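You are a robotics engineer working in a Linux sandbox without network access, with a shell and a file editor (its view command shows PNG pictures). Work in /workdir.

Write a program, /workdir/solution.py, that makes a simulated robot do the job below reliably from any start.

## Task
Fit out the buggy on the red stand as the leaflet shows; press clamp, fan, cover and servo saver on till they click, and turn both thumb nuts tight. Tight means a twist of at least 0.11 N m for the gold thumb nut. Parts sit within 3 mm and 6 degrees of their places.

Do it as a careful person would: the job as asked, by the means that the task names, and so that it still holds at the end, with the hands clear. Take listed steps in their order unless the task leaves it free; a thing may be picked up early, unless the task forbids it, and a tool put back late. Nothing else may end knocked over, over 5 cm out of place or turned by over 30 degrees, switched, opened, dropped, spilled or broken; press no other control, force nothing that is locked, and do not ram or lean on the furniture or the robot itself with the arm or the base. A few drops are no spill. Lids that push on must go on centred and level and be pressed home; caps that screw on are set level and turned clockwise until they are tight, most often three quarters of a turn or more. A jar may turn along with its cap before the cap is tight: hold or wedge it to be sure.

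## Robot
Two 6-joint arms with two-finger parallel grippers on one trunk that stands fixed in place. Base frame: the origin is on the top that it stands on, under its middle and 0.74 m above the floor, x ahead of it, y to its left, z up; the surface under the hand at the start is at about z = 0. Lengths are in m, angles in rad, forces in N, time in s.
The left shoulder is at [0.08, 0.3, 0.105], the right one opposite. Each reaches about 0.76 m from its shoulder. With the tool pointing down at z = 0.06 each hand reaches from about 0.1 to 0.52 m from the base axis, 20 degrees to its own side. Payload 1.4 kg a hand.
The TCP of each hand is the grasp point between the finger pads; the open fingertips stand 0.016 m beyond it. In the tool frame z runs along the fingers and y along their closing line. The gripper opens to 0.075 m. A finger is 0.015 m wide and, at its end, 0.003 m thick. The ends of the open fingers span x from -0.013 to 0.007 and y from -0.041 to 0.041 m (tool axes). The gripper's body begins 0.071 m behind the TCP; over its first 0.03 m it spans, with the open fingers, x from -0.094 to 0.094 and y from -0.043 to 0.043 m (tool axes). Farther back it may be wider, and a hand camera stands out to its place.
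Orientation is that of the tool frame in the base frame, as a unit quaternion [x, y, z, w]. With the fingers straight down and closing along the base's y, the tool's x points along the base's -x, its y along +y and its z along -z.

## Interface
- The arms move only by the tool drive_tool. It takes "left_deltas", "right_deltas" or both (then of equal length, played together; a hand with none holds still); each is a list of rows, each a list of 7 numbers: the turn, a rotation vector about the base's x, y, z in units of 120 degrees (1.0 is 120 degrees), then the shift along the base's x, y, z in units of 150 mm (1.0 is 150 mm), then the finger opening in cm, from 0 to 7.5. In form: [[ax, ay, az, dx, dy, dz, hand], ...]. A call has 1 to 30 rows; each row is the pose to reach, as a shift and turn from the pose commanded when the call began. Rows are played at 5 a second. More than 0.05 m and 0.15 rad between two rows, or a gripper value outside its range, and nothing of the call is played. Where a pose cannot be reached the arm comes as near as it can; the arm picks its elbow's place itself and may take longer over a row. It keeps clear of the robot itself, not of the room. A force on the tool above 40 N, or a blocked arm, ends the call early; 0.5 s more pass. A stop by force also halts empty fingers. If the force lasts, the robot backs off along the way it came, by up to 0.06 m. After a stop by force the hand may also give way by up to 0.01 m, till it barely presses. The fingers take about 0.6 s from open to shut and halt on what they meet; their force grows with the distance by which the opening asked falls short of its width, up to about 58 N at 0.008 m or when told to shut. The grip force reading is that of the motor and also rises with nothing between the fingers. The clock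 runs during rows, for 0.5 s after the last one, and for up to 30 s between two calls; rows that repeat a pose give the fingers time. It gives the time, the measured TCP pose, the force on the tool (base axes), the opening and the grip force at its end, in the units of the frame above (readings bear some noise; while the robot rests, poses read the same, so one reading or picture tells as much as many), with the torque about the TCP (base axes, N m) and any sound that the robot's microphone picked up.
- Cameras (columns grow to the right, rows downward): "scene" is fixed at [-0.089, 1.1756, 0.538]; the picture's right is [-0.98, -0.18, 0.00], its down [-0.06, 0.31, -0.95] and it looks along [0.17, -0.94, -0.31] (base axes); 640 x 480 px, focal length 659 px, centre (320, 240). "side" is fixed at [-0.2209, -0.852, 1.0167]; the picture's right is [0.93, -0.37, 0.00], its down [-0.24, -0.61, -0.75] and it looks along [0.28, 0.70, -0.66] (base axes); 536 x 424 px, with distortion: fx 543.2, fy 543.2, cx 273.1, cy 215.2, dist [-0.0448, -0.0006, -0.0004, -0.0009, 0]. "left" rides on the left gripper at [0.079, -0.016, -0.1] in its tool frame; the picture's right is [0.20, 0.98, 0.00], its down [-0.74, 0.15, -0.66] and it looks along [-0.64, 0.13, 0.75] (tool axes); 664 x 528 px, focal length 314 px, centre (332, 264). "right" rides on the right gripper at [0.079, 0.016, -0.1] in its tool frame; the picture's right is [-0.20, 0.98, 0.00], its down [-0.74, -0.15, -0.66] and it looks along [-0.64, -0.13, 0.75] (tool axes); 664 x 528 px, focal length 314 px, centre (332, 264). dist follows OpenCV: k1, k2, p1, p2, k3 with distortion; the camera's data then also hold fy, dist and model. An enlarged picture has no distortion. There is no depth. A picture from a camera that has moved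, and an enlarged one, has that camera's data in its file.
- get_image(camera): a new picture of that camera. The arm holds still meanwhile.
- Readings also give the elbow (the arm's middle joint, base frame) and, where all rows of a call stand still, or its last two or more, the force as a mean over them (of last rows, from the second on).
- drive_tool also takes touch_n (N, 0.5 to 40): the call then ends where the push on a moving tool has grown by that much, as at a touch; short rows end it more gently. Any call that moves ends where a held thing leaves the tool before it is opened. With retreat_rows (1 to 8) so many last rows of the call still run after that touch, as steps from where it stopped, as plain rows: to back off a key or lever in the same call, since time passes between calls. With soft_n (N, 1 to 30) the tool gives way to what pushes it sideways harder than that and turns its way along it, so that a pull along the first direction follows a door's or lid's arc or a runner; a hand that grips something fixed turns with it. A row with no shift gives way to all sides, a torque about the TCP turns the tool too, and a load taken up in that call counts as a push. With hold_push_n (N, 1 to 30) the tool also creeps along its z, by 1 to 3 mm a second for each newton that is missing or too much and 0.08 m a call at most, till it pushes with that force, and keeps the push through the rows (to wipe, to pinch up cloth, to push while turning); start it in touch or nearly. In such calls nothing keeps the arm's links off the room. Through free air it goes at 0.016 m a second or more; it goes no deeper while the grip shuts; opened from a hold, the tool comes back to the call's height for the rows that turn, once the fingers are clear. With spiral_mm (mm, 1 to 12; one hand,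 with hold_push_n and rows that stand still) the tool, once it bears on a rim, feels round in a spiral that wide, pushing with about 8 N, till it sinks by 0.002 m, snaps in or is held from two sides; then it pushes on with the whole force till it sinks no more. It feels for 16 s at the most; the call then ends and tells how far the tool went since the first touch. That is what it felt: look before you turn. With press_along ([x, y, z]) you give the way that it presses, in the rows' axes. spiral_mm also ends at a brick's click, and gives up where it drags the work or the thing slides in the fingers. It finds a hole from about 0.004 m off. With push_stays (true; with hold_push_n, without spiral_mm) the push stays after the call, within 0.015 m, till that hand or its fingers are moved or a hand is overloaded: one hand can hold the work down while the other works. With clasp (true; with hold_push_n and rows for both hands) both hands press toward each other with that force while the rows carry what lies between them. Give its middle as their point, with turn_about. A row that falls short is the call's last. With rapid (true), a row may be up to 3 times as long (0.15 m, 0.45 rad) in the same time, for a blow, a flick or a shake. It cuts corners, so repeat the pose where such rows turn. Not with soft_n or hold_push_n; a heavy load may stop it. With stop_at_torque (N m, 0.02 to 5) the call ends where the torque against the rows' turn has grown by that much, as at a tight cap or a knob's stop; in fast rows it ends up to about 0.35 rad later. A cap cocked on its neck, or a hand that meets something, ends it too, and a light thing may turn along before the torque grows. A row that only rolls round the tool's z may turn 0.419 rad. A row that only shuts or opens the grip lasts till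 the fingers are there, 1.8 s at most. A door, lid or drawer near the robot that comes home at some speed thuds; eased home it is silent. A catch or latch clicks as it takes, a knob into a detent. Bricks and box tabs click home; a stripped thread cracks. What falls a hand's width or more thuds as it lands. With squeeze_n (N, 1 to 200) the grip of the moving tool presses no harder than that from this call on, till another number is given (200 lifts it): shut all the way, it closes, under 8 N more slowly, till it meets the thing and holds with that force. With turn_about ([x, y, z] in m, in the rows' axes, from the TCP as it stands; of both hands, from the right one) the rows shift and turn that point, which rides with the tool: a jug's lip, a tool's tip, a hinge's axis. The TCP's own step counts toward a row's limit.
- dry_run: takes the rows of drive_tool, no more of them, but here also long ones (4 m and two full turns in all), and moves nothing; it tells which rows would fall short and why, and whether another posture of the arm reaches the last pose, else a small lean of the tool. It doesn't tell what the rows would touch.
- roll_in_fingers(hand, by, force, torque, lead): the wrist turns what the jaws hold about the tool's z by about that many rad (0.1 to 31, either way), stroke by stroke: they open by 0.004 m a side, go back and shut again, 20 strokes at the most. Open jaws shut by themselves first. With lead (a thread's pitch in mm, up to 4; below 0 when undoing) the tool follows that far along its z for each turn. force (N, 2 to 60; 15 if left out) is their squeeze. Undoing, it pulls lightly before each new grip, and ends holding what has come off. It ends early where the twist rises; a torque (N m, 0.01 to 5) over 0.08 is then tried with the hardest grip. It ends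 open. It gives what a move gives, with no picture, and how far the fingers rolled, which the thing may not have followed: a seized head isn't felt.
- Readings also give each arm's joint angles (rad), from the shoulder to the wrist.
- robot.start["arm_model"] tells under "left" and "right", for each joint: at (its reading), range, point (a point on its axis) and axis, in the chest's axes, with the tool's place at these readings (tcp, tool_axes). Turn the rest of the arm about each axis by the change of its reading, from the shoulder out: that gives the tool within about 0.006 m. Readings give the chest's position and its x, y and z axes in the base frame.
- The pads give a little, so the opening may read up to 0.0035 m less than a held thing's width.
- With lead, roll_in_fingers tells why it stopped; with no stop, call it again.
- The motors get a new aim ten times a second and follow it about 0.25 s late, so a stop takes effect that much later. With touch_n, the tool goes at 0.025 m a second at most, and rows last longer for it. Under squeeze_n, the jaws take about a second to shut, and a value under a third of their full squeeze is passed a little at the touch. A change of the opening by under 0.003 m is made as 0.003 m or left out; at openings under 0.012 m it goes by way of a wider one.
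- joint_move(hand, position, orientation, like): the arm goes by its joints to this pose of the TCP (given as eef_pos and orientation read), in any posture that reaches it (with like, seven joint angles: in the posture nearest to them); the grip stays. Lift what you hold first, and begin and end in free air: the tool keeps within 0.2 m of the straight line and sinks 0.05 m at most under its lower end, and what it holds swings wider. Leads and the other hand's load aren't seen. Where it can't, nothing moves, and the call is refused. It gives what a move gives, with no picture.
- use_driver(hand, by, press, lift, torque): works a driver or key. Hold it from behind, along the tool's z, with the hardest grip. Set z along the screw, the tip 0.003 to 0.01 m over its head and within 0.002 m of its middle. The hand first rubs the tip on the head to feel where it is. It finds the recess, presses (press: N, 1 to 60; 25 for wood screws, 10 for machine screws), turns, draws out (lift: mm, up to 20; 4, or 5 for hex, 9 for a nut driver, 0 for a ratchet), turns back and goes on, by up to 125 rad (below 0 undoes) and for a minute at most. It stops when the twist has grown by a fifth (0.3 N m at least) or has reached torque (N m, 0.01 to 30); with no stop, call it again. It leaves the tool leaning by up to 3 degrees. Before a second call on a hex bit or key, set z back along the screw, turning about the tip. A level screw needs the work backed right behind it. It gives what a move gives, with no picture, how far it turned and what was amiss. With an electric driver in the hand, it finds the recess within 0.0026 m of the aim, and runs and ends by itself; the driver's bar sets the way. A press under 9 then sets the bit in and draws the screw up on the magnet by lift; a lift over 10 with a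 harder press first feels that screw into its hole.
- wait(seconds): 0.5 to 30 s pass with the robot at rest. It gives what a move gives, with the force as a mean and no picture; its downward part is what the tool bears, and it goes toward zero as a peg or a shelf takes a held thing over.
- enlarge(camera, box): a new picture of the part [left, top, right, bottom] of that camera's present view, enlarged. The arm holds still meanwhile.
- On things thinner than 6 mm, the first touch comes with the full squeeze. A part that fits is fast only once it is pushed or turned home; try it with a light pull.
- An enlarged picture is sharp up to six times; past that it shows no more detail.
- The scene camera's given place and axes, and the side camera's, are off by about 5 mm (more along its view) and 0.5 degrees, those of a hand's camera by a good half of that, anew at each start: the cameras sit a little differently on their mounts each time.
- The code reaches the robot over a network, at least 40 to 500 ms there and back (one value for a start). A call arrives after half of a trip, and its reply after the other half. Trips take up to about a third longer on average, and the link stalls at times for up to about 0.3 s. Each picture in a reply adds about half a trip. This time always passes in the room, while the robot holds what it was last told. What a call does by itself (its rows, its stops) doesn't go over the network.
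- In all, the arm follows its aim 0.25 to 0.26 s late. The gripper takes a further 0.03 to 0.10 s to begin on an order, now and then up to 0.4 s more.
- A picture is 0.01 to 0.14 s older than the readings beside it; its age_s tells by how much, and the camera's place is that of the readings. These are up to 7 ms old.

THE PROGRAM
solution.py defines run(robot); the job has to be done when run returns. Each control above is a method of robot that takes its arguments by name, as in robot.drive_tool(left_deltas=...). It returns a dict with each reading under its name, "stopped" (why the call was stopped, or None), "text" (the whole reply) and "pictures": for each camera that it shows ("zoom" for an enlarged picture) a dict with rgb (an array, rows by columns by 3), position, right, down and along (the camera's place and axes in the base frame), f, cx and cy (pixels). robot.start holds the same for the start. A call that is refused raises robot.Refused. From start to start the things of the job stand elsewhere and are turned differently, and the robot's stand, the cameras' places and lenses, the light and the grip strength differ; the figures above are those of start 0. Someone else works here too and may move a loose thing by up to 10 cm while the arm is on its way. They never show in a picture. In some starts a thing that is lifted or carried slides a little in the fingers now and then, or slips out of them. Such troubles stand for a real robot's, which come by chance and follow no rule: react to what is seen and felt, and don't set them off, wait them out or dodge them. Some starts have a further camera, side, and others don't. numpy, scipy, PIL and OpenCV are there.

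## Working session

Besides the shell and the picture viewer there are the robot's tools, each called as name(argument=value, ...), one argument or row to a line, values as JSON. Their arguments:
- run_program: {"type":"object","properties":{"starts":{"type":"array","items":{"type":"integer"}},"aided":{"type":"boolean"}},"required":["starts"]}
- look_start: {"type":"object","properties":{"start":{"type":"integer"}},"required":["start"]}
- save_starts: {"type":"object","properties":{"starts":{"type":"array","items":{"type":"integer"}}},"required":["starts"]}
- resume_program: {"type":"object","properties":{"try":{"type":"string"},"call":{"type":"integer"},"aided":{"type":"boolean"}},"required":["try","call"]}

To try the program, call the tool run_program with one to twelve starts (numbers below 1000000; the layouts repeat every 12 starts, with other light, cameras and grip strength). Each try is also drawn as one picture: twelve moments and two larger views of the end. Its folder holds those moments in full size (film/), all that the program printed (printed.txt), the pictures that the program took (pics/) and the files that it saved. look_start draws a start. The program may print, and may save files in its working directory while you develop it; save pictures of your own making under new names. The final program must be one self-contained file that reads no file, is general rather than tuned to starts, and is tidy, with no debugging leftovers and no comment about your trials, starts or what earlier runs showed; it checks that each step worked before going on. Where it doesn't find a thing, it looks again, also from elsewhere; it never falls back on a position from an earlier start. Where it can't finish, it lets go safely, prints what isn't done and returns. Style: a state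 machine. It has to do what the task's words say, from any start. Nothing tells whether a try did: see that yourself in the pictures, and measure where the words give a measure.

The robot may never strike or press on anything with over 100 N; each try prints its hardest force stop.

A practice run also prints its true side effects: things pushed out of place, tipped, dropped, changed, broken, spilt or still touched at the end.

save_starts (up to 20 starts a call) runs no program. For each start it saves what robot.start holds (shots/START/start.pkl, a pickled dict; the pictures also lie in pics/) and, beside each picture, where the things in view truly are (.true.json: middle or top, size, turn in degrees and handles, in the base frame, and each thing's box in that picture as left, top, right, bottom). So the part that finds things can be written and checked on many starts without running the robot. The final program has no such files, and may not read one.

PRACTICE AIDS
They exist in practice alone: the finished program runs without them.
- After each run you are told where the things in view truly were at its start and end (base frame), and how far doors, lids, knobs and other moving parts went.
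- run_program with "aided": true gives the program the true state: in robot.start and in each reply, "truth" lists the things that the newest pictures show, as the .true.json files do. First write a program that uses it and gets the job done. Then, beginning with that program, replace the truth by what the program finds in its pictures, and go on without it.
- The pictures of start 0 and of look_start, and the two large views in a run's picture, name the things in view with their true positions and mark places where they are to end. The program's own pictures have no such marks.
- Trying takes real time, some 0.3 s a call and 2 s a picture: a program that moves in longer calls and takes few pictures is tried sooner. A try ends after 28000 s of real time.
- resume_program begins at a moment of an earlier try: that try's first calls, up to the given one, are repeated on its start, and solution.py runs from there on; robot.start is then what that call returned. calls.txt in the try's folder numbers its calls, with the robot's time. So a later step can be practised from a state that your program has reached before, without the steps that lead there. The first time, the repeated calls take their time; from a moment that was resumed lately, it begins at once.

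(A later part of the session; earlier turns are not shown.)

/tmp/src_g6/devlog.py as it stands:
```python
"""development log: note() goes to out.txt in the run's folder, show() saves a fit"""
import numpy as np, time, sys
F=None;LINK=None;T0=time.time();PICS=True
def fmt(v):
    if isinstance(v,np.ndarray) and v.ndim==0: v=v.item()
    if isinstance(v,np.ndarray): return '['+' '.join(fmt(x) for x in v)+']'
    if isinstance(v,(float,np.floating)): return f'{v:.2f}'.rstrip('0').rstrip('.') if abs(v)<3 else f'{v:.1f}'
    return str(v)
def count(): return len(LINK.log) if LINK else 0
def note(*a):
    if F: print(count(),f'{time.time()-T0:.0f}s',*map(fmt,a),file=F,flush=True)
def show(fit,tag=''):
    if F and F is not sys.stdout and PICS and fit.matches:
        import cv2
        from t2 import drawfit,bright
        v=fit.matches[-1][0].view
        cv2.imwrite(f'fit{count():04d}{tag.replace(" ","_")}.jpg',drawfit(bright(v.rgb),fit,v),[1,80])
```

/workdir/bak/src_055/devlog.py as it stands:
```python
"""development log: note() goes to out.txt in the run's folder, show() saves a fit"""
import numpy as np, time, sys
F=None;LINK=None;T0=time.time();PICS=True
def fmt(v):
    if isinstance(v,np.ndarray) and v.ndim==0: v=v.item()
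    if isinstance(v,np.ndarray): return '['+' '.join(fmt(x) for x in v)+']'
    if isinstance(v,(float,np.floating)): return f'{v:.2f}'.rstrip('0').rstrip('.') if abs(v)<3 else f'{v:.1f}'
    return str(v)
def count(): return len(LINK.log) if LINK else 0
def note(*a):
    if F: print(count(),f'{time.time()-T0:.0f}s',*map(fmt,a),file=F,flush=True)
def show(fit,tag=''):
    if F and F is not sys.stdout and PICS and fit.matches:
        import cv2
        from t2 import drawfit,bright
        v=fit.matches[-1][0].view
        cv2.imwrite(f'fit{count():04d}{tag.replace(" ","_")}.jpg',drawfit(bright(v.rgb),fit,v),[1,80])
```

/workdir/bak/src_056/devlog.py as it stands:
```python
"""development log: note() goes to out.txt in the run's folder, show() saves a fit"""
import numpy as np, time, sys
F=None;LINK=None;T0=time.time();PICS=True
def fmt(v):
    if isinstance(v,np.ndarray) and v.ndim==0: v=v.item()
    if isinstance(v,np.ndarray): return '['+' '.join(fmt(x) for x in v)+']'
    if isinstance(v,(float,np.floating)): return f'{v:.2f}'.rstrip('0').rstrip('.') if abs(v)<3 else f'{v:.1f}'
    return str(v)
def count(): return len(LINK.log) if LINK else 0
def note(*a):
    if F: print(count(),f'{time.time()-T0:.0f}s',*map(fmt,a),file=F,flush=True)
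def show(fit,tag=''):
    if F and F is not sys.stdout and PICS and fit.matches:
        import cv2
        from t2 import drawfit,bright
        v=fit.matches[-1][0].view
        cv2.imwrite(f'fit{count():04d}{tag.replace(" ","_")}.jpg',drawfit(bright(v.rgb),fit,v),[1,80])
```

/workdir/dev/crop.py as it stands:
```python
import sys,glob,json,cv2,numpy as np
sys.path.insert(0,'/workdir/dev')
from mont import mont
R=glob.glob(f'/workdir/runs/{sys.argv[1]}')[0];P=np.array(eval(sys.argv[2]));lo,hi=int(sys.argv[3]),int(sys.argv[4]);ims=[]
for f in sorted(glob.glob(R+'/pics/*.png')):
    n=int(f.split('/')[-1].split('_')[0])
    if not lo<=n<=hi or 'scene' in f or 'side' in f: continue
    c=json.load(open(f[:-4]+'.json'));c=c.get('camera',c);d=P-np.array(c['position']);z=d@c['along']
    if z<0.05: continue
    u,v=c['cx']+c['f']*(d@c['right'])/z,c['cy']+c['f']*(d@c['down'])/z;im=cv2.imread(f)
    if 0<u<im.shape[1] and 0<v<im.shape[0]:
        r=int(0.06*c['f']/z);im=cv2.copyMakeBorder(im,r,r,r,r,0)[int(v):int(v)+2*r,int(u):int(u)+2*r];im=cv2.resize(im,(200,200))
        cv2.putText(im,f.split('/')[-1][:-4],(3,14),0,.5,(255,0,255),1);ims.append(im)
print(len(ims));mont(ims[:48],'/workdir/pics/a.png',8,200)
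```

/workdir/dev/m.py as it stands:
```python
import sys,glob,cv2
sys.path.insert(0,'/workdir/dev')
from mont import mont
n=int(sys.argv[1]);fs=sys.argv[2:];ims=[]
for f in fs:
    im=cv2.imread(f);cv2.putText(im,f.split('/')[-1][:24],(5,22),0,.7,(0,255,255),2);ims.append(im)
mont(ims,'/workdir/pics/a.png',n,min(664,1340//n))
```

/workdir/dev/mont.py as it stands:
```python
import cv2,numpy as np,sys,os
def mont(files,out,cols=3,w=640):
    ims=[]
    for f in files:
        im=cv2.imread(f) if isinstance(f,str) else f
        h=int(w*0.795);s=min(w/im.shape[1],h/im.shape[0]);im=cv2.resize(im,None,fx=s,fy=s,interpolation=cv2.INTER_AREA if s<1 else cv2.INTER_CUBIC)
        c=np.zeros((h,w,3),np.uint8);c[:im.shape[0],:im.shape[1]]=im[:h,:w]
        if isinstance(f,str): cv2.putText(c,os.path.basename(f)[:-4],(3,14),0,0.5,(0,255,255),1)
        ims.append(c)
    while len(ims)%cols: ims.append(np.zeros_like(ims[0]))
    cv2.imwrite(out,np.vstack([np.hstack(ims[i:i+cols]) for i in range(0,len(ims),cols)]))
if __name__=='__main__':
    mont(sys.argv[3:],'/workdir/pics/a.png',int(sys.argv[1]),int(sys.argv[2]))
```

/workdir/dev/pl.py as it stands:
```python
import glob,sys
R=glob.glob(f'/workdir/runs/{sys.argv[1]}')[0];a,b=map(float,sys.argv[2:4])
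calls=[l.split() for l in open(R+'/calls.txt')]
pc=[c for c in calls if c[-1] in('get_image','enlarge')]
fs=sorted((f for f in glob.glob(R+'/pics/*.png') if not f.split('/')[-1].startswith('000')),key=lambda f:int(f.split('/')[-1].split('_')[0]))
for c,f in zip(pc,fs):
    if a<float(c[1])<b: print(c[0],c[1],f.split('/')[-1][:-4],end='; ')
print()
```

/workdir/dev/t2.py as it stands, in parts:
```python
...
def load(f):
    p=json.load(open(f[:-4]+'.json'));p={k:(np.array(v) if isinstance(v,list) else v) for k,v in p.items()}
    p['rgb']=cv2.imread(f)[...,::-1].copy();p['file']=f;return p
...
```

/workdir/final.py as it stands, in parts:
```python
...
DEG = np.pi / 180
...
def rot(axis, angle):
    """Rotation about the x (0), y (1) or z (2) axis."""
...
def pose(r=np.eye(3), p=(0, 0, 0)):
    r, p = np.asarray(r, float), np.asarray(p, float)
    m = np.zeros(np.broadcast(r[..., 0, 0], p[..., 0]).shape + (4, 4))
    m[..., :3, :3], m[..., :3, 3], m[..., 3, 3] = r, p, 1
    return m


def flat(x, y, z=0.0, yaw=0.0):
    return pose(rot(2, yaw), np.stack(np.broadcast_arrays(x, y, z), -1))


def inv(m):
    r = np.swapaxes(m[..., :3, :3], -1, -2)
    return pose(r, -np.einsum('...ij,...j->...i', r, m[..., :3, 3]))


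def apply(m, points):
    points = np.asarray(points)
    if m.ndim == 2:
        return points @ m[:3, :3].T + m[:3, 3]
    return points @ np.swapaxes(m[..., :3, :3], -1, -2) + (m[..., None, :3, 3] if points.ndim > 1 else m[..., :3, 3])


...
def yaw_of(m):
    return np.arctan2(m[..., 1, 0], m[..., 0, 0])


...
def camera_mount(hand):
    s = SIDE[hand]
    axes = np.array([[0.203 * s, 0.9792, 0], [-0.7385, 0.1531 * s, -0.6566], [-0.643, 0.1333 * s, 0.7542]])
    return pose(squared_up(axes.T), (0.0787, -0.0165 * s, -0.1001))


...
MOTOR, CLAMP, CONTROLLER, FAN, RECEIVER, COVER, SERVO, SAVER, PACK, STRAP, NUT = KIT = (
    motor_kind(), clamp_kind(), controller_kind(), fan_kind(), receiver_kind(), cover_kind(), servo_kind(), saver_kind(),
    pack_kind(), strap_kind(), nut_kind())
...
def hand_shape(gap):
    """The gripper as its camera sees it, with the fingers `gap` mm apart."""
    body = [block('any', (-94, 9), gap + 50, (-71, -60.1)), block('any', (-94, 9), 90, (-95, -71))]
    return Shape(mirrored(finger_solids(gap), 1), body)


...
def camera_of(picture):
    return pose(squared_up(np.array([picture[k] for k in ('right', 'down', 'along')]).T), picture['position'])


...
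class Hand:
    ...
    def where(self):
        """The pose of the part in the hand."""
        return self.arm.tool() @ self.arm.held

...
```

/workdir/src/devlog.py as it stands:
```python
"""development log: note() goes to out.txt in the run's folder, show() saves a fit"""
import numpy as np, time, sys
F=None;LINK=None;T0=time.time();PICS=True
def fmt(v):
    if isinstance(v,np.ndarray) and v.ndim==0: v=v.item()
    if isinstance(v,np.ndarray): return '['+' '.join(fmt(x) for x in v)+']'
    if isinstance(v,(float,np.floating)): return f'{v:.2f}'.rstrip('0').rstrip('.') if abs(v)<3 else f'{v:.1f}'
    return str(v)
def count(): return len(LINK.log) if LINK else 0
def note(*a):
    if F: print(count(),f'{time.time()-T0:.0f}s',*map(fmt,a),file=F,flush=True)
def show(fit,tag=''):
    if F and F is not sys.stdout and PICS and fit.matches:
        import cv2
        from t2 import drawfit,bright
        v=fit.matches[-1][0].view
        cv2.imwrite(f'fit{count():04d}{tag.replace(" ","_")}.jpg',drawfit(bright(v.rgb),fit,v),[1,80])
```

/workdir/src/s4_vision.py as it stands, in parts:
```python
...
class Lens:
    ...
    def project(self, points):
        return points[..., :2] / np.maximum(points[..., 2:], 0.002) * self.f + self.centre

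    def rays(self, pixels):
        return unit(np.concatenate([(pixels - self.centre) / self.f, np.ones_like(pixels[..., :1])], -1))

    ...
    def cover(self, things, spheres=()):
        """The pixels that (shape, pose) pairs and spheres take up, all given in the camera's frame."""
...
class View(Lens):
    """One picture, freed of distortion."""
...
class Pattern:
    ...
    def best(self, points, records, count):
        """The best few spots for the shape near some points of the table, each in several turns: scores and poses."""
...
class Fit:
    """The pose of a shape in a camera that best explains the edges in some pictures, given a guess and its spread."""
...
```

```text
truly, at the end (base frame, m): silver buggy motor middle [0.303, -0.022, 0.063], turned 0.0 degrees; orange speed controller middle [0.301, 0.028, 0.055], turned -90.0 degrees; purple receiver middle [0.301, 0.076, 0.051], turned -90.0 degrees; red banded servo middle [0.301, 0.121, 0.064], turned -90.0 degrees; long stick pack middle [0.234, 0.045, 0.055], turned -90.0 degrees; blue battery strap middle [0.233, 0.046, 0.074], turned 90.0 degrees; red finned motor clamp middle [0.3, -0.023, 0.077], turned 90.0 degrees; black cooling fan middle [0.301, 0.028, 0.069], turned -180.0 degrees; clear receiver cover middle [0.302, 0.076, 0.053], turned 90.0 degrees; white servo saver middle [0.291, 0.129, 0.086], turned -90.0 degrees; gold thumb nut middle [0.234, -0.035, 0.076], turned 51.0 degrees; gold thumb nut middle [0.234, 0.125, 0.076], turned 51.0 degrees; brown spares carton left bottom flap middle [0.2, -0.535, 0.008], turned to 0.0 degrees (shut 90.0, open 0.0); brown spares carton left wall middle [0.282, -0.535, 0.008], turned to 2.0 degrees (shut 90.0, open 0.0); brown spares carton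 front bottom flap middle [0.196, -0.565, 0.002], turned to 0.0 degrees (shut 90.0, open 0.0); boxed servo middle [0.192, -0.398, 0.013], turned -90.0 degrees
truly, parts that move: front right buggy wheel turns from 0 (shut) to 360 (open) degrees: -0 at the start, -0 to -0 on the way, 0 at the end; front left buggy wheel turns from 0 (shut) to 360 (open) degrees: -0 at the start, -0 to -0 on the way, 0 at the end; rear right buggy wheel turns from 0 (shut) to 360 (open) degrees: -0 at the start, -0 to -0 on the way, 0 at the end; rear left buggy wheel turns from 0 (shut) to 360 (open) degrees: -0 at the start, -0 to -0 on the way, 0 at the end; brown spares carton left bottom flap turns from 90 (shut) to 0 (open) degrees: 0 at the start, 0 to 0 on the way, 0 at the end; brown spares carton left wall turns from 90 (shut) to 0 (open) degrees: 2 at the start, 2 to 2 on the way, 2 at the end; brown spares carton front bottom flap turns from 90 (shut) to 0 (open) degrees: 0 at the start, 0 to 0 on the way, 0 at the end
  438 s: the motor is fitted
  588 s: the clamp is fitted
  840 s: the speed controller is fitted
  932 s: the fan is fitted
  978 s: the receiver is fitted
 1033 s: the cover is fitted
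 1118 s: the servo is fitted
 1176 s: the servo saver is fitted
 1240 s: the pack is fitted
 1380 s: the strap is fitted
 1669 s: the thumb nut is fitted
 2044 s: the thumb nut is fitted
 2048 s: 12 of 12 parts are fitted

start 180: the program ran to its end; ended at 1728 s after 835 calls; force stops 0; side effects: none; picture: runs/057_start180/film.png
truly, at the start (base frame, m): silver buggy motor middle [0.443, -0.128, 0.018], turned 143.0 degrees; orange speed controller middle [0.433, 0.221, 0.012], turned -56.0 degrees; purple receiver middle [0.275, 0.191, 0.008], turned -146.0 degrees; red banded servo middle [0.018, 0.131, 0.021], turned -117.0 degrees; long stick pack middle [0.136, -0.084, 0.012], turned 150.0 degrees; blue battery strap middle [0.185, -0.185, 0.007], turned -3.0 degrees; red finned motor clamp middle [0.384, -0.251, 0.013], turned -30.0 degrees; black cooling fan middle [0.326, 0.214, 0.006], turned 95.0 degrees; clear receiver cover middle [0.184, 0.25, 0.01], turned 82.0 degrees; white servo saver middle [0.357, 0.263, 0.006], turned -55.0 degrees; gold thumb nut middle [0.3, 0.297, 0.006], turned 148.0 degrees; club address label middle [0.45, -0.358, 0.075], turned -90.0 degrees; label feeder middle [0.476, -0.358, 0.038], turned -90.0 degrees; front right buggy wheel middle [0.357, 0.175, 0.062], turned to -0.0 degrees (shut 0.0, open 360.0); boxed shocks middle [0.292, -0.32, 0.011], turned -90.0 degrees; boxed bearings middle [0.342, -0.398, 0.012], turned -90.0 degrees
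truly, at the end (base frame, m): silver buggy motor middle [0.304, -0.023, 0.063], turned 0.0 degrees; orange speed controller middle [0.301, 0.028, 0.055], turned -90.0 degrees; red banded servo middle [0.302, 0.121, 0.064], turned -90.0 degrees; long stick pack middle [0.237, 0.043, 0.06], turned -85.0 degrees; blue battery strap middle [0.242, -0.191, 0.007], turned -10.0 degrees; red finned motor clamp middle [0.3, -0.023, 0.077], turned 90.0 degrees; black cooling fan middle [0.301, 0.028, 0.069], turned 0.0 degrees; clear receiver cover middle [0.302, 0.076, 0.053], turned -90.0 degrees; white servo saver middle [0.292, 0.129, 0.086], turned -90.0 degrees; gold thumb nut middle [0.419, 0.011, 0.006], turned 85.0 degrees; brown spares carton left bottom flap middle [0.2, -0.535, 0.008], turned to 0.0 degrees (shut 90.0, open 0.0); brown spares carton left wall middle [0.282, -0.535, 0.008], turned to 2.0 degrees (shut 90.0, open 0.0); brown spares carton front bottom flap middle [0.196, -0.565, 0.002], turned to 0.0 degrees (shut 90.0, open 0.0); boxed servo middle [0.192, -0.398, 0.013], turned -90.0 degrees; brown spares carton middle [0.282, -0.565, 0.002], turned -90.0 degrees; brown spares carton left top flap middle [0.364, -0.535, 0.008], turned to 0.0 degrees (shut 90.0, open 0.0)
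truly, parts that move: front right buggy wheel turns from 0 (shut) to 360 (open) degrees: -0 at the start, -0 to -0 on the way, 0 at the end; front left buggy wheel turns from 0 (shut) to 360 (open) degrees: -0 at the start, -0 to -0 on the way, 0 at the end; brown spares carton left bottom flap turns from 90 (shut) to 0 (open) degrees: 0 at the start, 0 to 0 on the way, 0 at the end; rear right buggy wheel turns from 0 (shut) to 360 (open) degrees: -0 at the start, -0 to -0 on the way, 0 at the end; rear left buggy wheel turns from 0 (shut) to 360 (open) degrees: -0 at the start, -1.5 to -0 on the way, -1.5 at the end; brown spares carton left wall turns from 90 (shut) to 0 (open) degrees: 2 at the start, 2 to 2 on the way, 2 at the end; brown spares carton front bottom flap turns from 90 (shut) to 0 (open) degrees: 0 at the start, 0 to 0 on the way, 0 at the end; brown spares carton left top flap turns from 90 (shut) to 0 (open) degrees: 0 at the start, 0 to 0 on the way, 0 at the end
  393 s: the motor is fitted
  478 s: the clamp is fitted
  536 s: the speed controller is fitted
  597 s: the fan is fitted
  870 s: the receiver is fitted
  911 s: the cover is fitted
  954 s: the servo is fitted
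 1036 s: the servo saver is fitted
 1165 s: setback, as the pack has not gone home
 1183 s: setback, as the left arm stopped: stopped in row 10 (left hand): the held thing left the tool; the commanded pose is now the measured one
 1722 s: giving up, as not all parts can be found; not fitted: pack, strap, thumb nut, thumb nut
 1728 s: 8 of 12 parts are fitted

start 181: the program ran to its end; ended at 1909 s after 874 calls; force stops 0; side effects: none; picture: runs/057_start181/film.png
truly, at the start (base frame, m): silver buggy motor middle [0.455, 0.148, 0.018], turned -167.0 degrees; orange speed controller middle [0.244, 0.513, 0.012], turned -131.0 degrees; purple receiver middle [0.397, 0.503, 0.008], turned -142.0 degrees; red banded servo middle [0.103, 0.458, 0.021], turned 74.0 degrees; long stick pack middle [0.174, 0.192, 0.012], turned 21.0 degrees; blue battery strap middle [0.19, -0.003, 0.007], turned 2.0 degrees; red finned motor clamp middle [0.338, 0.099, 0.013], turned 31.0 degrees; black cooling fan middle [0.428, 0.413, 0.006], turned -154.0 degrees; clear receiver cover middle [0.351, 0.564, 0.01], turned -74.0 degrees; white servo saver middle [0.207, 0.367, 0.006], turned 165.0 degrees; gold thumb nut middle [0.128, 0.082, 0.006], turned -42.0 degrees; gold thumb nut middle [0.178, 0.471, 0.006], turned 115.0 degrees; brown spares carton left top flap middle [0.414, -0.285, 0.008], turned to 0.0 degrees (shut 90.0, open 0.0); brown spares carton front top flap middle [0.418, -0.315, 0.002], turned to 0.0 degrees (shut 90.0, open 0.0); brown spares carton left wall middle [0.332, -0.285, 0.008], turned to 2.0 degrees (shut 90.0, open 0.0); boxed bearings middle [0.392, -0.148, 0.012], turned -90.0 degrees
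truly, at the end (base frame, m): silver buggy motor middle [0.353, 0.227, 0.063], turned 1.0 degrees; orange speed controller middle [0.351, 0.278, 0.055], turned 90.0 degrees; purple receiver middle [0.352, 0.326, 0.051], turned -91.0 degrees; red banded servo middle [0.351, 0.371, 0.064], turned -90.0 degrees; long stick pack middle [0.284, 0.295, 0.055], turned -90.0 degrees; blue battery strap middle [0.284, 0.296, 0.074], turned -90.0 degrees; red finned motor clamp middle [0.35, 0.227, 0.077], turned 91.0 degrees; black cooling fan middle [0.351, 0.278, 0.069], turned 1.0 degrees; clear receiver cover middle [0.352, 0.326, 0.053], turned -90.0 degrees; white servo saver middle [0.341, 0.379, 0.086], turned -91.0 degrees; gold thumb nut middle [0.284, 0.375, 0.076], turned -167.0 degrees; gold thumb nut middle [0.284, 0.215, 0.076], turned 72.0 degrees; front left buggy wheel middle [0.233, 0.425, 0.062], turned to 0.0 degrees (shut 0.0, open 360.0); brown spares carton back bottom flap middle [0.246, -0.455, 0.011], turned to 0.0 degrees (shut 90.0, open 0.0); brown spares carton back wall middle [0.332, -0.455, 0.011], turned to 178.0 degrees (shut 90.0, open 0.0); front right buggy wheel middle [0.407, 0.425, 0.062], turned to 0.0 degrees (shut 0.0, open 360.0)
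truly, parts that move: brown spares carton left top flap turns from 90 (shut) to 0 (open) degrees: 0 at the start, 0 to 0 on the way, 0 at the end; brown spares carton front top flap turns from 90 (shut) to 0 (open) degrees: 0 at the start, 0 to 0 on the way, 0 at the end; brown spares carton left wall turns from 90 (shut) to 0 (open) degrees: 2 at the start, 2 to 2 on the way, 2 at the end; front left buggy wheel turns from 0 (shut) to 360 (open) degrees: -0 at the start, -0 to -0 on the way, 0 at the end; front right buggy wheel turns from 0 (shut) to 360 (open) degrees: -0 at the start, -0 to -0 on the way, 0 at the end; brown spares carton back bottom flap turns from 90 (shut) to 0 (open) degrees: 0 at the start, 0 to 0 on the way, 0 at the end; rear left buggy wheel turns from 0 (shut) to 360 (open) degrees: -0 at the start, -0 to -0 on the way, 0 at the end; rear right buggy wheel turns from 0 (shut) to 360 (open) degrees: -0 at the start, -0 to -0 on the way, 0 at the end
  401 s: the motor is fitted
  515 s: the clamp is fitted
  537 s: setback, as the left arm stopped: stopped in row 4 (left hand): the held thing left the tool; the commanded pose is now the measured one
  604 s: the speed controller is fitted
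  895 s: setback, as the fan does not go into its place
  972 s: the fan is fitted
 1059 s: the receiver is fitted
 1114 s: the cover is fitted
 1166 s: the servo is fitted
 1252 s: the servo saver is fitted
 1318 s: the pack is fitted
 1368 s: the strap is fitted
 1629 s: the thumb nut is fitted
 1904 s: the thumb nut is fitted
 1909 s: 12 of 12 parts are fitted

start 182: the program ran to its end; ended at 1255 s after 517 calls; force stops 0; side effects: none; picture: runs/057_start182/film.png
truly, at the start (base frame, m): silver buggy motor middle [0.51, -0.198, 0.018], turned 6.0 degrees; orange speed controller middle [0.37, 0.212, 0.012], turned -88.0 degrees; purple receiver middle [0.411, 0.029, 0.008], turned -6.0 degrees; red banded servo middle [0.305, 0.271, 0.021], turned 104.0 degrees; long stick pack middle [0.249, -0.122, 0.012], turned 34.0 degrees; blue battery strap middle [0.235, -0.237, 0.007], turned -17.0 degrees; red finned motor clamp middle [0.372, -0.17, 0.013], turned 90.0 degrees; black cooling fan middle [0.296, 0.189, 0.006], turned 7.0 degrees; clear receiver cover middle [0.362, 0.132, 0.01], turned -166.0 degrees; white servo saver middle [0.12, -0.069, 0.006], turned -152.0 degrees; gold thumb nut middle [0.061, -0.07, 0.006], turned -77.0 degrees; gold thumb nut middle [0.044, 0.109, 0.006], turned 3.0 degrees; club address label middle [0.45, -0.358, 0.075], turned -90.0 degrees; label feeder middle [0.476, -0.358, 0.038], turned -90.0 degrees; front right buggy wheel middle [0.357, 0.175, 0.062], turned to -0.0 degrees (shut 0.0, open 360.0); boxed shocks middle [0.292, -0.32, 0.011], turned -90.0 degrees
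truly, at the end (base frame, m): silver buggy motor middle [0.304, -0.024, 0.063], turned 0.0 degrees; orange speed controller middle [0.302, 0.028, 0.055], turned 90.0 degrees; purple receiver middle [0.302, 0.076, 0.051], turned -91.0 degrees; red banded servo middle [0.119, 0.061, 0.021], turned -70.0 degrees; long stick pack middle [0.249, -0.122, 0.012], turned 34.0 degrees; blue battery strap middle [0.068, -0.167, 0.008], turned 176.0 degrees; red finned motor clamp middle [0.3, -0.023, 0.077], turned 90.0 degrees; black cooling fan middle [0.302, 0.028, 0.069], turned 0.0 degrees; clear receiver cover middle [0.362, 0.132, 0.01], turned -166.0 degrees; white servo saver middle [0.12, -0.069, 0.006], turned -152.0 degrees; gold thumb nut middle [0.061, -0.07, 0.006], turned -77.0 degrees; gold thumb nut middle [0.044, 0.109, 0.006], turned 3.0 degrees; brown spares carton left bottom flap middle [0.2, -0.535, 0.008], turned to 0.0 degrees (shut 90.0, open 0.0); brown spares carton left wall middle [0.282, -0.535, 0.008], turned to 2.0 degrees (shut 90.0, open 0.0); brown spares carton front bottom flap middle [0.196, -0.565, 0.002], turned to 0.0 degrees (shut 90.0, open 0.0); boxed servo middle [0.192, -0.398, 0.013], turned -90.0 degrees
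truly, parts that move: front right buggy wheel turns from 0 (shut) to 360 (open) degrees: -0 at the start, -0 to -0 on the way, -0 at the end; front left buggy wheel turns from 0 (shut) to 360 (open) degrees: -0 at the start, -0 to -0 on the way, -0 at the end; rear right buggy wheel turns from 0 (shut) to 360 (open) degrees: -0 at the start, -0 to -0 on the way, -0 at the end; rear left buggy wheel turns from 0 (shut) to 360 (open) degrees: -0 at the start, -0 to -0 on the way, -0 at the end; brown spares carton left bottom flap turns from 90 (shut) to 0 (open) degrees: 0 at the start, 0 to 0 on the way, 0 at the end; brown spares carton left wall turns from 90 (shut) to 0 (open) degrees: 2 at the start, 2 to 2 on the way, 2 at the end; brown spares carton front bottom flap turns from 90 (shut) to 0 (open) degrees: 0 at the start, 0 to 0 on the way, 0 at the end
  400 s: setback, as the motor is not where it was
  460 s: the motor is fitted
  590 s: the clamp is fitted
  695 s: the speed controller is fitted
  941 s: the fan is fitted
  984 s: the receiver is fitted
 1011 s: setback, as the left arm stopped: stopped in row 8 (left hand): the held thing left the tool; the commanded pose is now the measured one
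 1072 s: setback, as the right arm stopped: a pose was out of reach
 1077 s: setback, as there is no way to take the cover
 1101 s: setback, as there is no way to take the cover
 1124 s: setback, as there is no way to take the cover
 1141 s: setback, as there is no way to take the cover
 1159 s: setback, as there is no way to take the cover
 1175 s: setback, as there is no way to take the cover
 1195 s: setback, as there is no way to take the cover
 1213 s: setback, as there is no way to take the cover
 1231 s: setback, as there is no way to take the cover
 1231 s: giving up, as there is no way to take the cover; not fitted: cover, servo, servo saver, pack, strap, thumb nut, thumb nut
 1255 s: 5 of 12 parts are fitted
```

```bash
cd /workdir
python dev/pl.py 057_start175 1090 1320; python dev/crop.py 057_start175 "(0.342,0.379,0.086)" 690 1100
```

```text
615 1107.2 668_zoom; 626 1123.8 679_zoom; 638 1145.0 691_zoom; 640 1151.7 694_zoom; 654 1168.5 708_zoom; 667 1189.5 721_zoom; 669 1191.4 723_left; 670 1191.5 724_zoom; 687 1212.6 742_left; 688 1212.7 743_zoom; 690 1219.6 745_zoom; 701 1235.0 756_zoom; 704 1247.5 759_zoom; 706 1249.4 761_left; 707 1249.5 762_zoom; 722 1267.4 777_left; 723 1267.5 778_zoom; 725 1274.4 780_zoom; 735 1285.8 791_zoom; 737 1293.5 793_zoom; 739 1295.0 795_left; 740 1295.1 796_zoom; 751 1308.7 807_left; 752 1308.8 808_zoom; 754 1312.5 810_zoom; 
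24
```

View /workdir/pics/a.png

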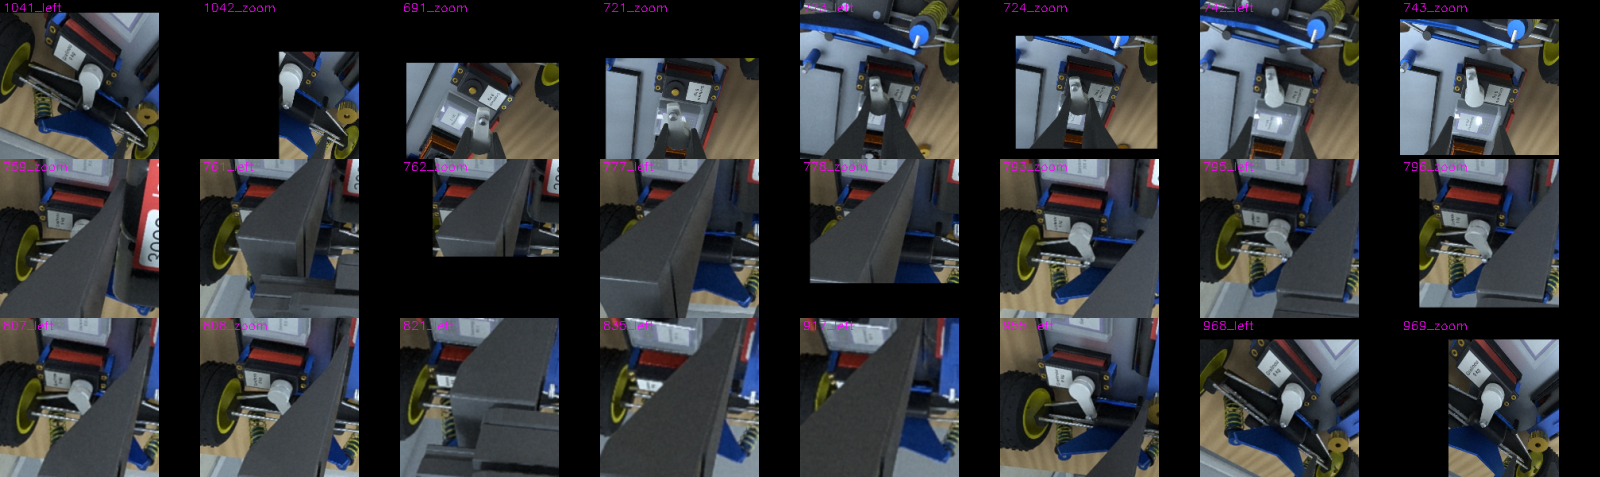

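```bash
cd /workdir && R=runs/057_start175/pics; python dev/m.py 3 $R/691_zoom.png $R/694_zoom.png $R/708_zoom.png $R/721_zoom.png $R/724_zoom.png $R/743_zoom.png; sed -n '/^def fit_placed/,$p' src/s8_sighting.py; awk '$2>1189 && $2<1213' runs/057_start175/calls.txt | awk '{printf "%s:%s:%s ", $1,$2,substr($4,1,5)}'
```

```text
def fit_placed(bench, sight, part, seat):
    """Fits a part that has been let go on its seat. It may also lie on the rim, with one side or with all."""
    kind, fits = part.kind, []
    rises = [pose(turn(np.cross(side, Z) * kind.rim / (2 * side @ side)), Z * kind.rim / 2) for side in sides(kind)]
    for off in [np.eye(4), pose(p=Z * (kind.drop if kind is NUT else kind.rim))] + rises:
        part.where = seat @ off
        fits.append(fit_part(bench, sight, part, [0.002] * 3 + [0.02, 0.02, 0.06], 0.03 * bool(fits), True))
        if fits[0].score > 0.93:
            break
    fit = max(fits, key=lambda fit: fit.score + 0.03 * (fit is fits[0]))
    part.where = sight.camera @ fit.where
    return fit


def sides(kind):
    """The middles of those sides of a part that can get caught on a rim."""
    axes = {MOTOR: [X], PACK: [Y], STRAP: [Y], SAVER: [], NUT: []}.get(kind, [X, Y])
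    return [sign * axis * (kind.shape.high - kind.shape.low) / 2 for axis in axes for sign in (-1, 1)]


def is_home(kind, where, seat):
    """Whether a part lies flat on its seat. The pack has round sides, and so it may lie flat and yet too far aside."""
    off = inv(seat) @ where
    heights = apply(off, [*sides(kind), np.zeros(3)])[:, 2]
    note('home?', heights.max() * 1000, np.ptp(heights) * 1000, off[:2, 3] * 1000, yaw_of(off) / DEG)  # DEV
    return (max(heights.max(), np.ptp(heights)) < np.clip(0.6 * kind.rim, 0.0024, 0.0036) and norm(off[:2, 3]) < 0.0045
            and (kind is NUT or abs(yaw_of(off)) < 6 * DEG) and (kind is not PACK or abs(off[0, 3]) < 0.0026))


def fit_load(bench, sight):
    """Fits the part in the hand. The fingers centre it and square it up along their closing line, but it may have slid."""
    arm, view, shape = sight.arm, sight.views[-1], sight.arm.load.kind.shape
    others = sight.seen([thing for thing in bench.things(arm.load) if thing[0].exact])
    spin, down = 0.1 if arm.load.kind is SAVER else 0.015, unit(-sight.tool[2, :3] * (1, 0, 1))

    def fitted(slide, tilt, looseness):
        held = pose(p=TIP + slide * down) @ pose(rot(1, tilt)) @ pose(p=-TIP) @ arm.held
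        spread = [0.002 * looseness, 0.0004, 0.001 * looseness, 0.012, 0.04 * looseness, spin]
        prior = covariance_in(inv(held) @ pose(p=TIP), spread)
        return Fit([view], shape, inv(arm.mount) @ held, prior, others, (view.f * 0.02, 8, 5), shaded=True)

    fit = fitted(0, 0, 1)
    if fit.score < 0.75:
        tried = [(slide * MM, 0) for slide in (4, 8, 12, 16)] + [(0, tilt * DEG) for tilt in (-25, -12, 12, 25)]
        other = max((fitted(*guess, 2.5) for guess in tried), key=lambda fit: fit.score)
        fit = other if other.score > fit.score + 0.1 else fit
    note('load', arm.load.kind.name, fit.score, fit.points, (arm.mount @ fit.where - arm.held)[:3, 3] * 1000, turn_of((arm.mount @ fit.where @ inv(arm.held))[:3, :3]) / DEG); show(fit, 'l')  # DEV
    return fit
666:1189.5:drive 667:1189.5:enlar 668:1191.3:drive 669:1191.4:get_i 670:1191.5:enlar 671:1193.0:drive 672:1194.1:drive 673:1195.3:drive 674:1197.3:drive 675:1198.3:drive 676:1200.4:drive 677:1201.6:drive 678:1202.6:drive 679:1203.5:drive 680:1204.7:drive 681:1205.9:drive 682:1207.2:drive 683:1208.8:drive 684:1209.6:drive 685:1210.7:drive 686:1212.5:drive 687:1212.6:get_i 688:1212.7:enlar 
```

View /workdir/pics/a.png

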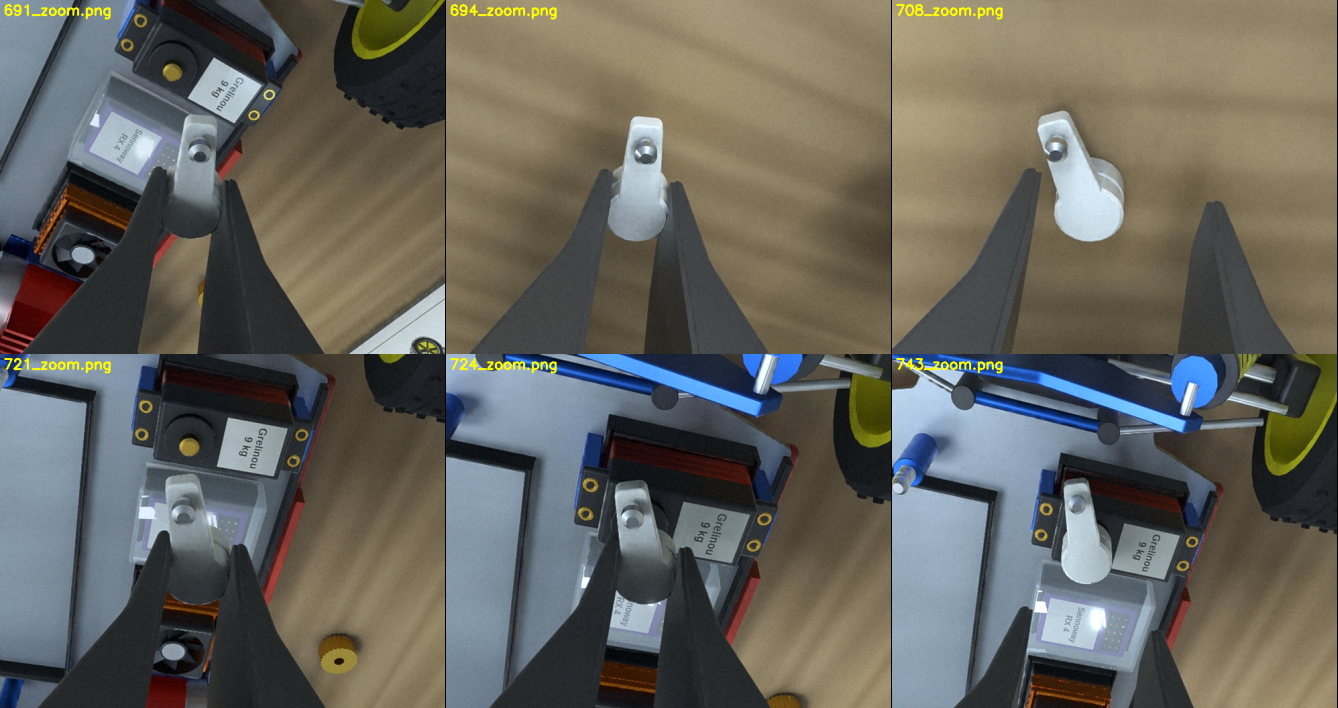

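```bash
cd /workdir && sed -n '/^class Fit/,/^def best_shift/p' src/s4_vision.py; sed -n '/^def best_shift/,/^class/p' src/s4_vision.py | head -24; sed -n '/^def turn_round/,/^def fit_placed/p' src/s8_sighting.py; grep -n "^TABLE_SPREAD\|^TIP\|^PROOF" src/*.py
```

```text
class Fit:
    """The pose of a shape in a camera that best explains the edges in some pictures, given a guess and its spread."""

    def __init__(self, views, shape, guess, spread, others=(), reaches=(10, 5, 3), start=None, shaded=False):
        prior = np.diag(1 / np.square(spread)) if np.ndim(spread) == 1 else np.linalg.inv(spread)
        self.where = guess if start is None else start
        self.information, self.score, self.points, self.matches = np.zeros((6, 6)), 0.0, 0, []
        finest = max(v.f for v in views)
        for reach in reaches:
            found = []
            for view in views:
                outline = Outline(view, shape, self.where, others)
                if len(outline.points):
                    span = max(3.0, reach * view.f / finest)
                    step = max(1.0, span / 14)
                    found.append((outline, span, *outline.candidates(int(span / step) + 1, step, shaded)))
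            if not found:
                self.score = 0.0
                return
            for narrow in (0.6, 0.4, 0.25, 0.2):
                self.refine(found, narrow, guess, prior)

    def refine(self, found, narrow, guess, prior):
        information, pull, self.matches, good, total = np.zeros((6, 6)), np.zeros(6), [], 0.0, 0.0
        for outline, span, strength, offset in found:
            width = max(0.8, narrow * span)
            miss = offset - outline.offsets(self.where)[:, None]
            value = strength ** 2 * np.exp(-0.5 * (miss / width) ** 2)
            best = value.argmax(1)[:, None]
            weight, miss = np.take_along_axis(value, best, 1)[:, 0], np.take_along_axis(miss, best, 1)[:, 0]
            slopes = outline.slopes(self.where)
            share = weight * min(1.0, outline.spacing / 12) / (1.2 * width) ** 2
            information += slopes.T @ (slopes * share[:, None])
            pull += slopes.T @ (share * miss)
            counts = np.where(outline.plain, 0.2, 1.0) * outline.spacing / outline.view.f
            good += (counts * np.minimum(1, weight / 0.25)).sum()
            total += counts.sum()
            self.matches.append((outline, miss, weight))
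        step = np.linalg.solve(information + prior, pull - prior @ step_of(inv(guess) @ self.where))
        self.where = self.where @ nudge(step)
        self.information, self.score = information, good / total
        self.points = sum(len(outline.points) for outline, *_ in found)


def best_shift(view, shape, where, others=(), reach=40):
def best_shift(view, shape, where, others=(), reach=40):
    """Turns a camera's guess of a shape's pose by the shift of its outline that meets the most edges."""
    outline = Outline(view, shape, where, others, 300)
    use = ~outline.plain
    if use.sum() < 12:
        return where, 0.0
    step = max(1.0, reach / 24)
    n = int(reach / step)
    shifts = np.stack(np.meshgrid(*[np.arange(-n, n + 1) * step] * 2), -1).reshape(-1, 2)
    smooth = cv2.GaussianBlur(features(view.rgb), (0, 0), 0.7 * step)
    slope = np.dstack([cv2.Sobel(smooth, cv2.CV_32F, 1, 0), cv2.Sobel(smooth, cv2.CV_32F, 0, 1)]) * step / 4
    at = np.rint(outline.pixels[use, None] + shifts).astype(int)
    inside = view.inside(at)
    at = np.clip(at, 0, view.size - 1)
    expected = unit(outline.contrast[use] * (0.6, 1.5, 1.5)) * (1, 1.5, 1.5)
    pattern = np.float32(np.hstack([expected * outline.across[use, :1], expected * outline.across[use, 1:]]))
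    value = np.einsum('ijk,ik->ij', slope[at[..., 1], at[..., 0]], pattern)
    score = (value / (np.abs(value) + 0.12) * inside).mean(0)
    middle = outline.pixels[use].mean(0)
    a, b = view.rays(np.array([middle, middle + shifts[score.argmax()]]))
    return pose(turn(np.cross(a, b))) @ where, score.max()
def turn_round(bench, sight, part, fit):
    """Checks a fitted part against the pose in which it looks the most alike; tells whether it had to be given that one."""
    kind, where, middle = part.kind, part.where, pose(p=part.kind.shape.middle)
    if kind in (NUT, FAN) and abs(where[2, 2]) > 0.9 and fit.score > 0.5:
        if (shows_collar if kind is NUT else shows_struts)(bench, sight, part) == (where[2, 2] > 0):
            part.where = where @ middle @ pose(rot(0, np.pi)) @ inv(middle)
    elif kind in (MOTOR, CONTROLLER, RECEIVER, SERVO, PACK) and fit.points > 100:
        part.where = where @ middle @ flat(0, 0, 0, np.pi / kind.turns) @ inv(middle)
        other = fit_part(bench, sight, part, TABLE_SPREAD, 0.03)
        better = other.score > fit.score + 0.08 and other.points > 0.7 * fit.points
        part.where = resting(kind, sight.camera @ other.where) if better else where
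    part.where is where or note('turned round', kind.name, fit.score)  # DEV
    return part.where is not where


def fit_placed(bench, sight, part, seat):
src/s7_grasps.py:6:TIP = np.array([0.0005, 0, FINGERTIP])
src/s8_sighting.py:8:TABLE_SPREAD = [0.006, 0.006, 0.001, 0.006, 0.006, 0.1]
```

```bash
cd /workdir && cat > dev/sv.py <<'E'
import sys,json
sys.path[:0]=['/workdir/src','/workdir/dev']
from r import *
def pic(f):
    d=json.load(open(f[:-4]+'.json'));d['rgb']=cv2.imread(f)[...,::-1].copy();return d
k=664/446
for n,(u,v),gap in((691,(190,210),15),(694,(637-446,213),15),(708,(1088-892,212),44),(721,(198,575-354),15),(724,(646-446,572-354),15),(743,(1086-892,562-354),44)):
    P=pic(f'runs/057_start175/pics/{n}_zoom.png');view=View(P);cam=camera_of(P);ray=view.rays(np.array([u*k,v*k]))
    others=[(hand_shape(gap),inv(camera_mount('left')))];best=None
    for dist in(.125,.14,.155,.17,.185):
        for yaw in range(0,360,10):
            g=pose(cam[:3,:3].T@rot(2,yaw*DEG),ray*dist)@pose(p=-Z*.011)
            if view.project(apply(g,np.array([0,.02,.011])))[1]>v*k-50: continue
            f=Fit([view],SAVER.shape,g,[.004]*3+[.1,.1,.1],others,(view.f*.015,8,5),shaded=True)
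            if best is None or f.score>best.score: best=f
    print(n,'best %.2f'%best.score,'world yaw %.0f'%(yaw_of(cam@best.where)/DEG),'to fingers %.0f'%(np.arcsin((camera_mount('left')@best.where)[1,1])/DEG))
    for shaded in(True,False):
      row=[]
      for d in range(-30,31,5):
        g=best.where@flat(0,0,0,d*DEG)
        f=Fit([view],SAVER.shape,g,[.002,.002,.001,.02,.02,.1],others,(view.f*.02,8,5),shaded=shaded)
        row.append('%d>%.0f:%.2f'%(d,yaw_of(inv(best.where)@f.where)/DEG,f.score))
      print('   ',*row)
E
python dev/sv.py; R=runs/057_start175/pics; python dev/m.py 4 $R/668_zoom.png $R/679_zoom.png $R/708_zoom.png $R/721_zoom.png
```

```text
691 best 0.71 world yaw 24 to fingers -5
    -30>-29:0.44 -25>-27:0.44 -20>-17:0.37 -15>-15:0.37 -10>-11:0.45 -5>-0:0.71 0>-0:0.71 5>1:0.55 10>3:0.53 15>18:0.40 20>19:0.42 25>24:0.34 30>30:0.36
    -30>-29:0.28 -25>-27:0.29 -20>-17:0.27 -15>-16:0.27 -10>-11:0.31 -5>-1:0.41 0>-0:0.49 5>3:0.45 10>3:0.45 15>17:0.28 20>22:0.29 25>25:0.32 30>30:0.32
694 best 0.83 world yaw 104 to fingers -6
    -30>-27:0.36 -25>-24:0.36 -20>-19:0.37 -15>-15:0.39 -10>-9:0.45 -5>0:0.80 0>0:0.80 5>0:0.80 10>0:0.78 15>18:0.40 20>19:0.41 25>21:0.42 30>27:0.39
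    -30>-27:0.32 -25>-24:0.32 -20>-19:0.32 -15>-15:0.32 -10>-9:0.41 -5>0:0.78 0>0:0.79 5>0:0.79 10>0:0.77 15>17:0.36 20>19:0.38 25>23:0.37 30>26:0.36
708 best 0.92 world yaw 107 to fingers -28
    -30>-29:0.48 -25>-23:0.52 -20>-16:0.57 -15>-16:0.57 -10>-0:0.92 -5>0:0.91 0>0:0.91 5>0:0.91 10>0:0.91 15>14:0.56 20>16:0.55 25>23:0.58 30>27:0.58
    -30>-29:0.47 -25>-25:0.50 -20>-16:0.56 -15>-16:0.56 -10>-0:0.92 -5>0:0.91 0>0:0.91 5>0:0.91 10>0:0.91 15>14:0.55 20>17:0.54 25>26:0.56 30>27:0.57
721 best 0.57 world yaw 17 to fingers -19
    -30>-31:0.38 -25>-23:0.44 -20>-21:0.35 -15>-10:0.41 -10>-6:0.44 -5>-0:0.60 0>0:0.60 5>0:0.58 10>10:0.44 15>13:0.35 20>18:0.38 25>25:0.36 30>29:0.38
    -30>-29:0.28 -25>-24:0.27 -20>-21:0.25 -15>-12:0.27 -10>-6:0.29 -5>-0:0.32 0>0:0.33 5>0:0.33 10>11:0.25 15>14:0.26 20>18:0.21 25>25:0.23 30>28:0.22
724 best 0.73 world yaw 19 to fingers -19
    -30>-28:0.32 -25>-19:0.34 -20>-18:0.38 -15>-17:0.38 -10>-5:0.45 -5>-0:0.72 0>0:0.72 5>0:0.67 10>11:0.41 15>19:0.38 20>23:0.40 25>26:0.44 30>31:0.34
    -30>-31:0.21 -25>-23:0.30 -20>-21:0.27 -15>-14:0.24 -10>-1:0.39 -5>-0:0.42 0>2:0.43 5>3:0.43 10>11:0.30 15>15:0.30 20>22:0.30 25>26:0.30 30>30:0.25
743 best 0.97 world yaw 18 to fingers -19
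    -30>-29:0.56 -25>-25:0.62 -20>-20:0.67 -15>-17:0.64 -10>-0:0.97 -5>-0:0.97 0>0:0.97 5>0:0.96 10>7:0.74 15>17:0.65 20>21:0.64 25>23:0.63 30>30:0.59
    -30>-29:0.55 -25>-23:0.60 -20>-20:0.63 -15>-14:0.61 -10>-0:0.96 -5>-0:0.96 0>0:0.96 5>0:0.96 10>0:0.96 15>17:0.57 20>21:0.56 25>23:0.57 30>27:0.57
```

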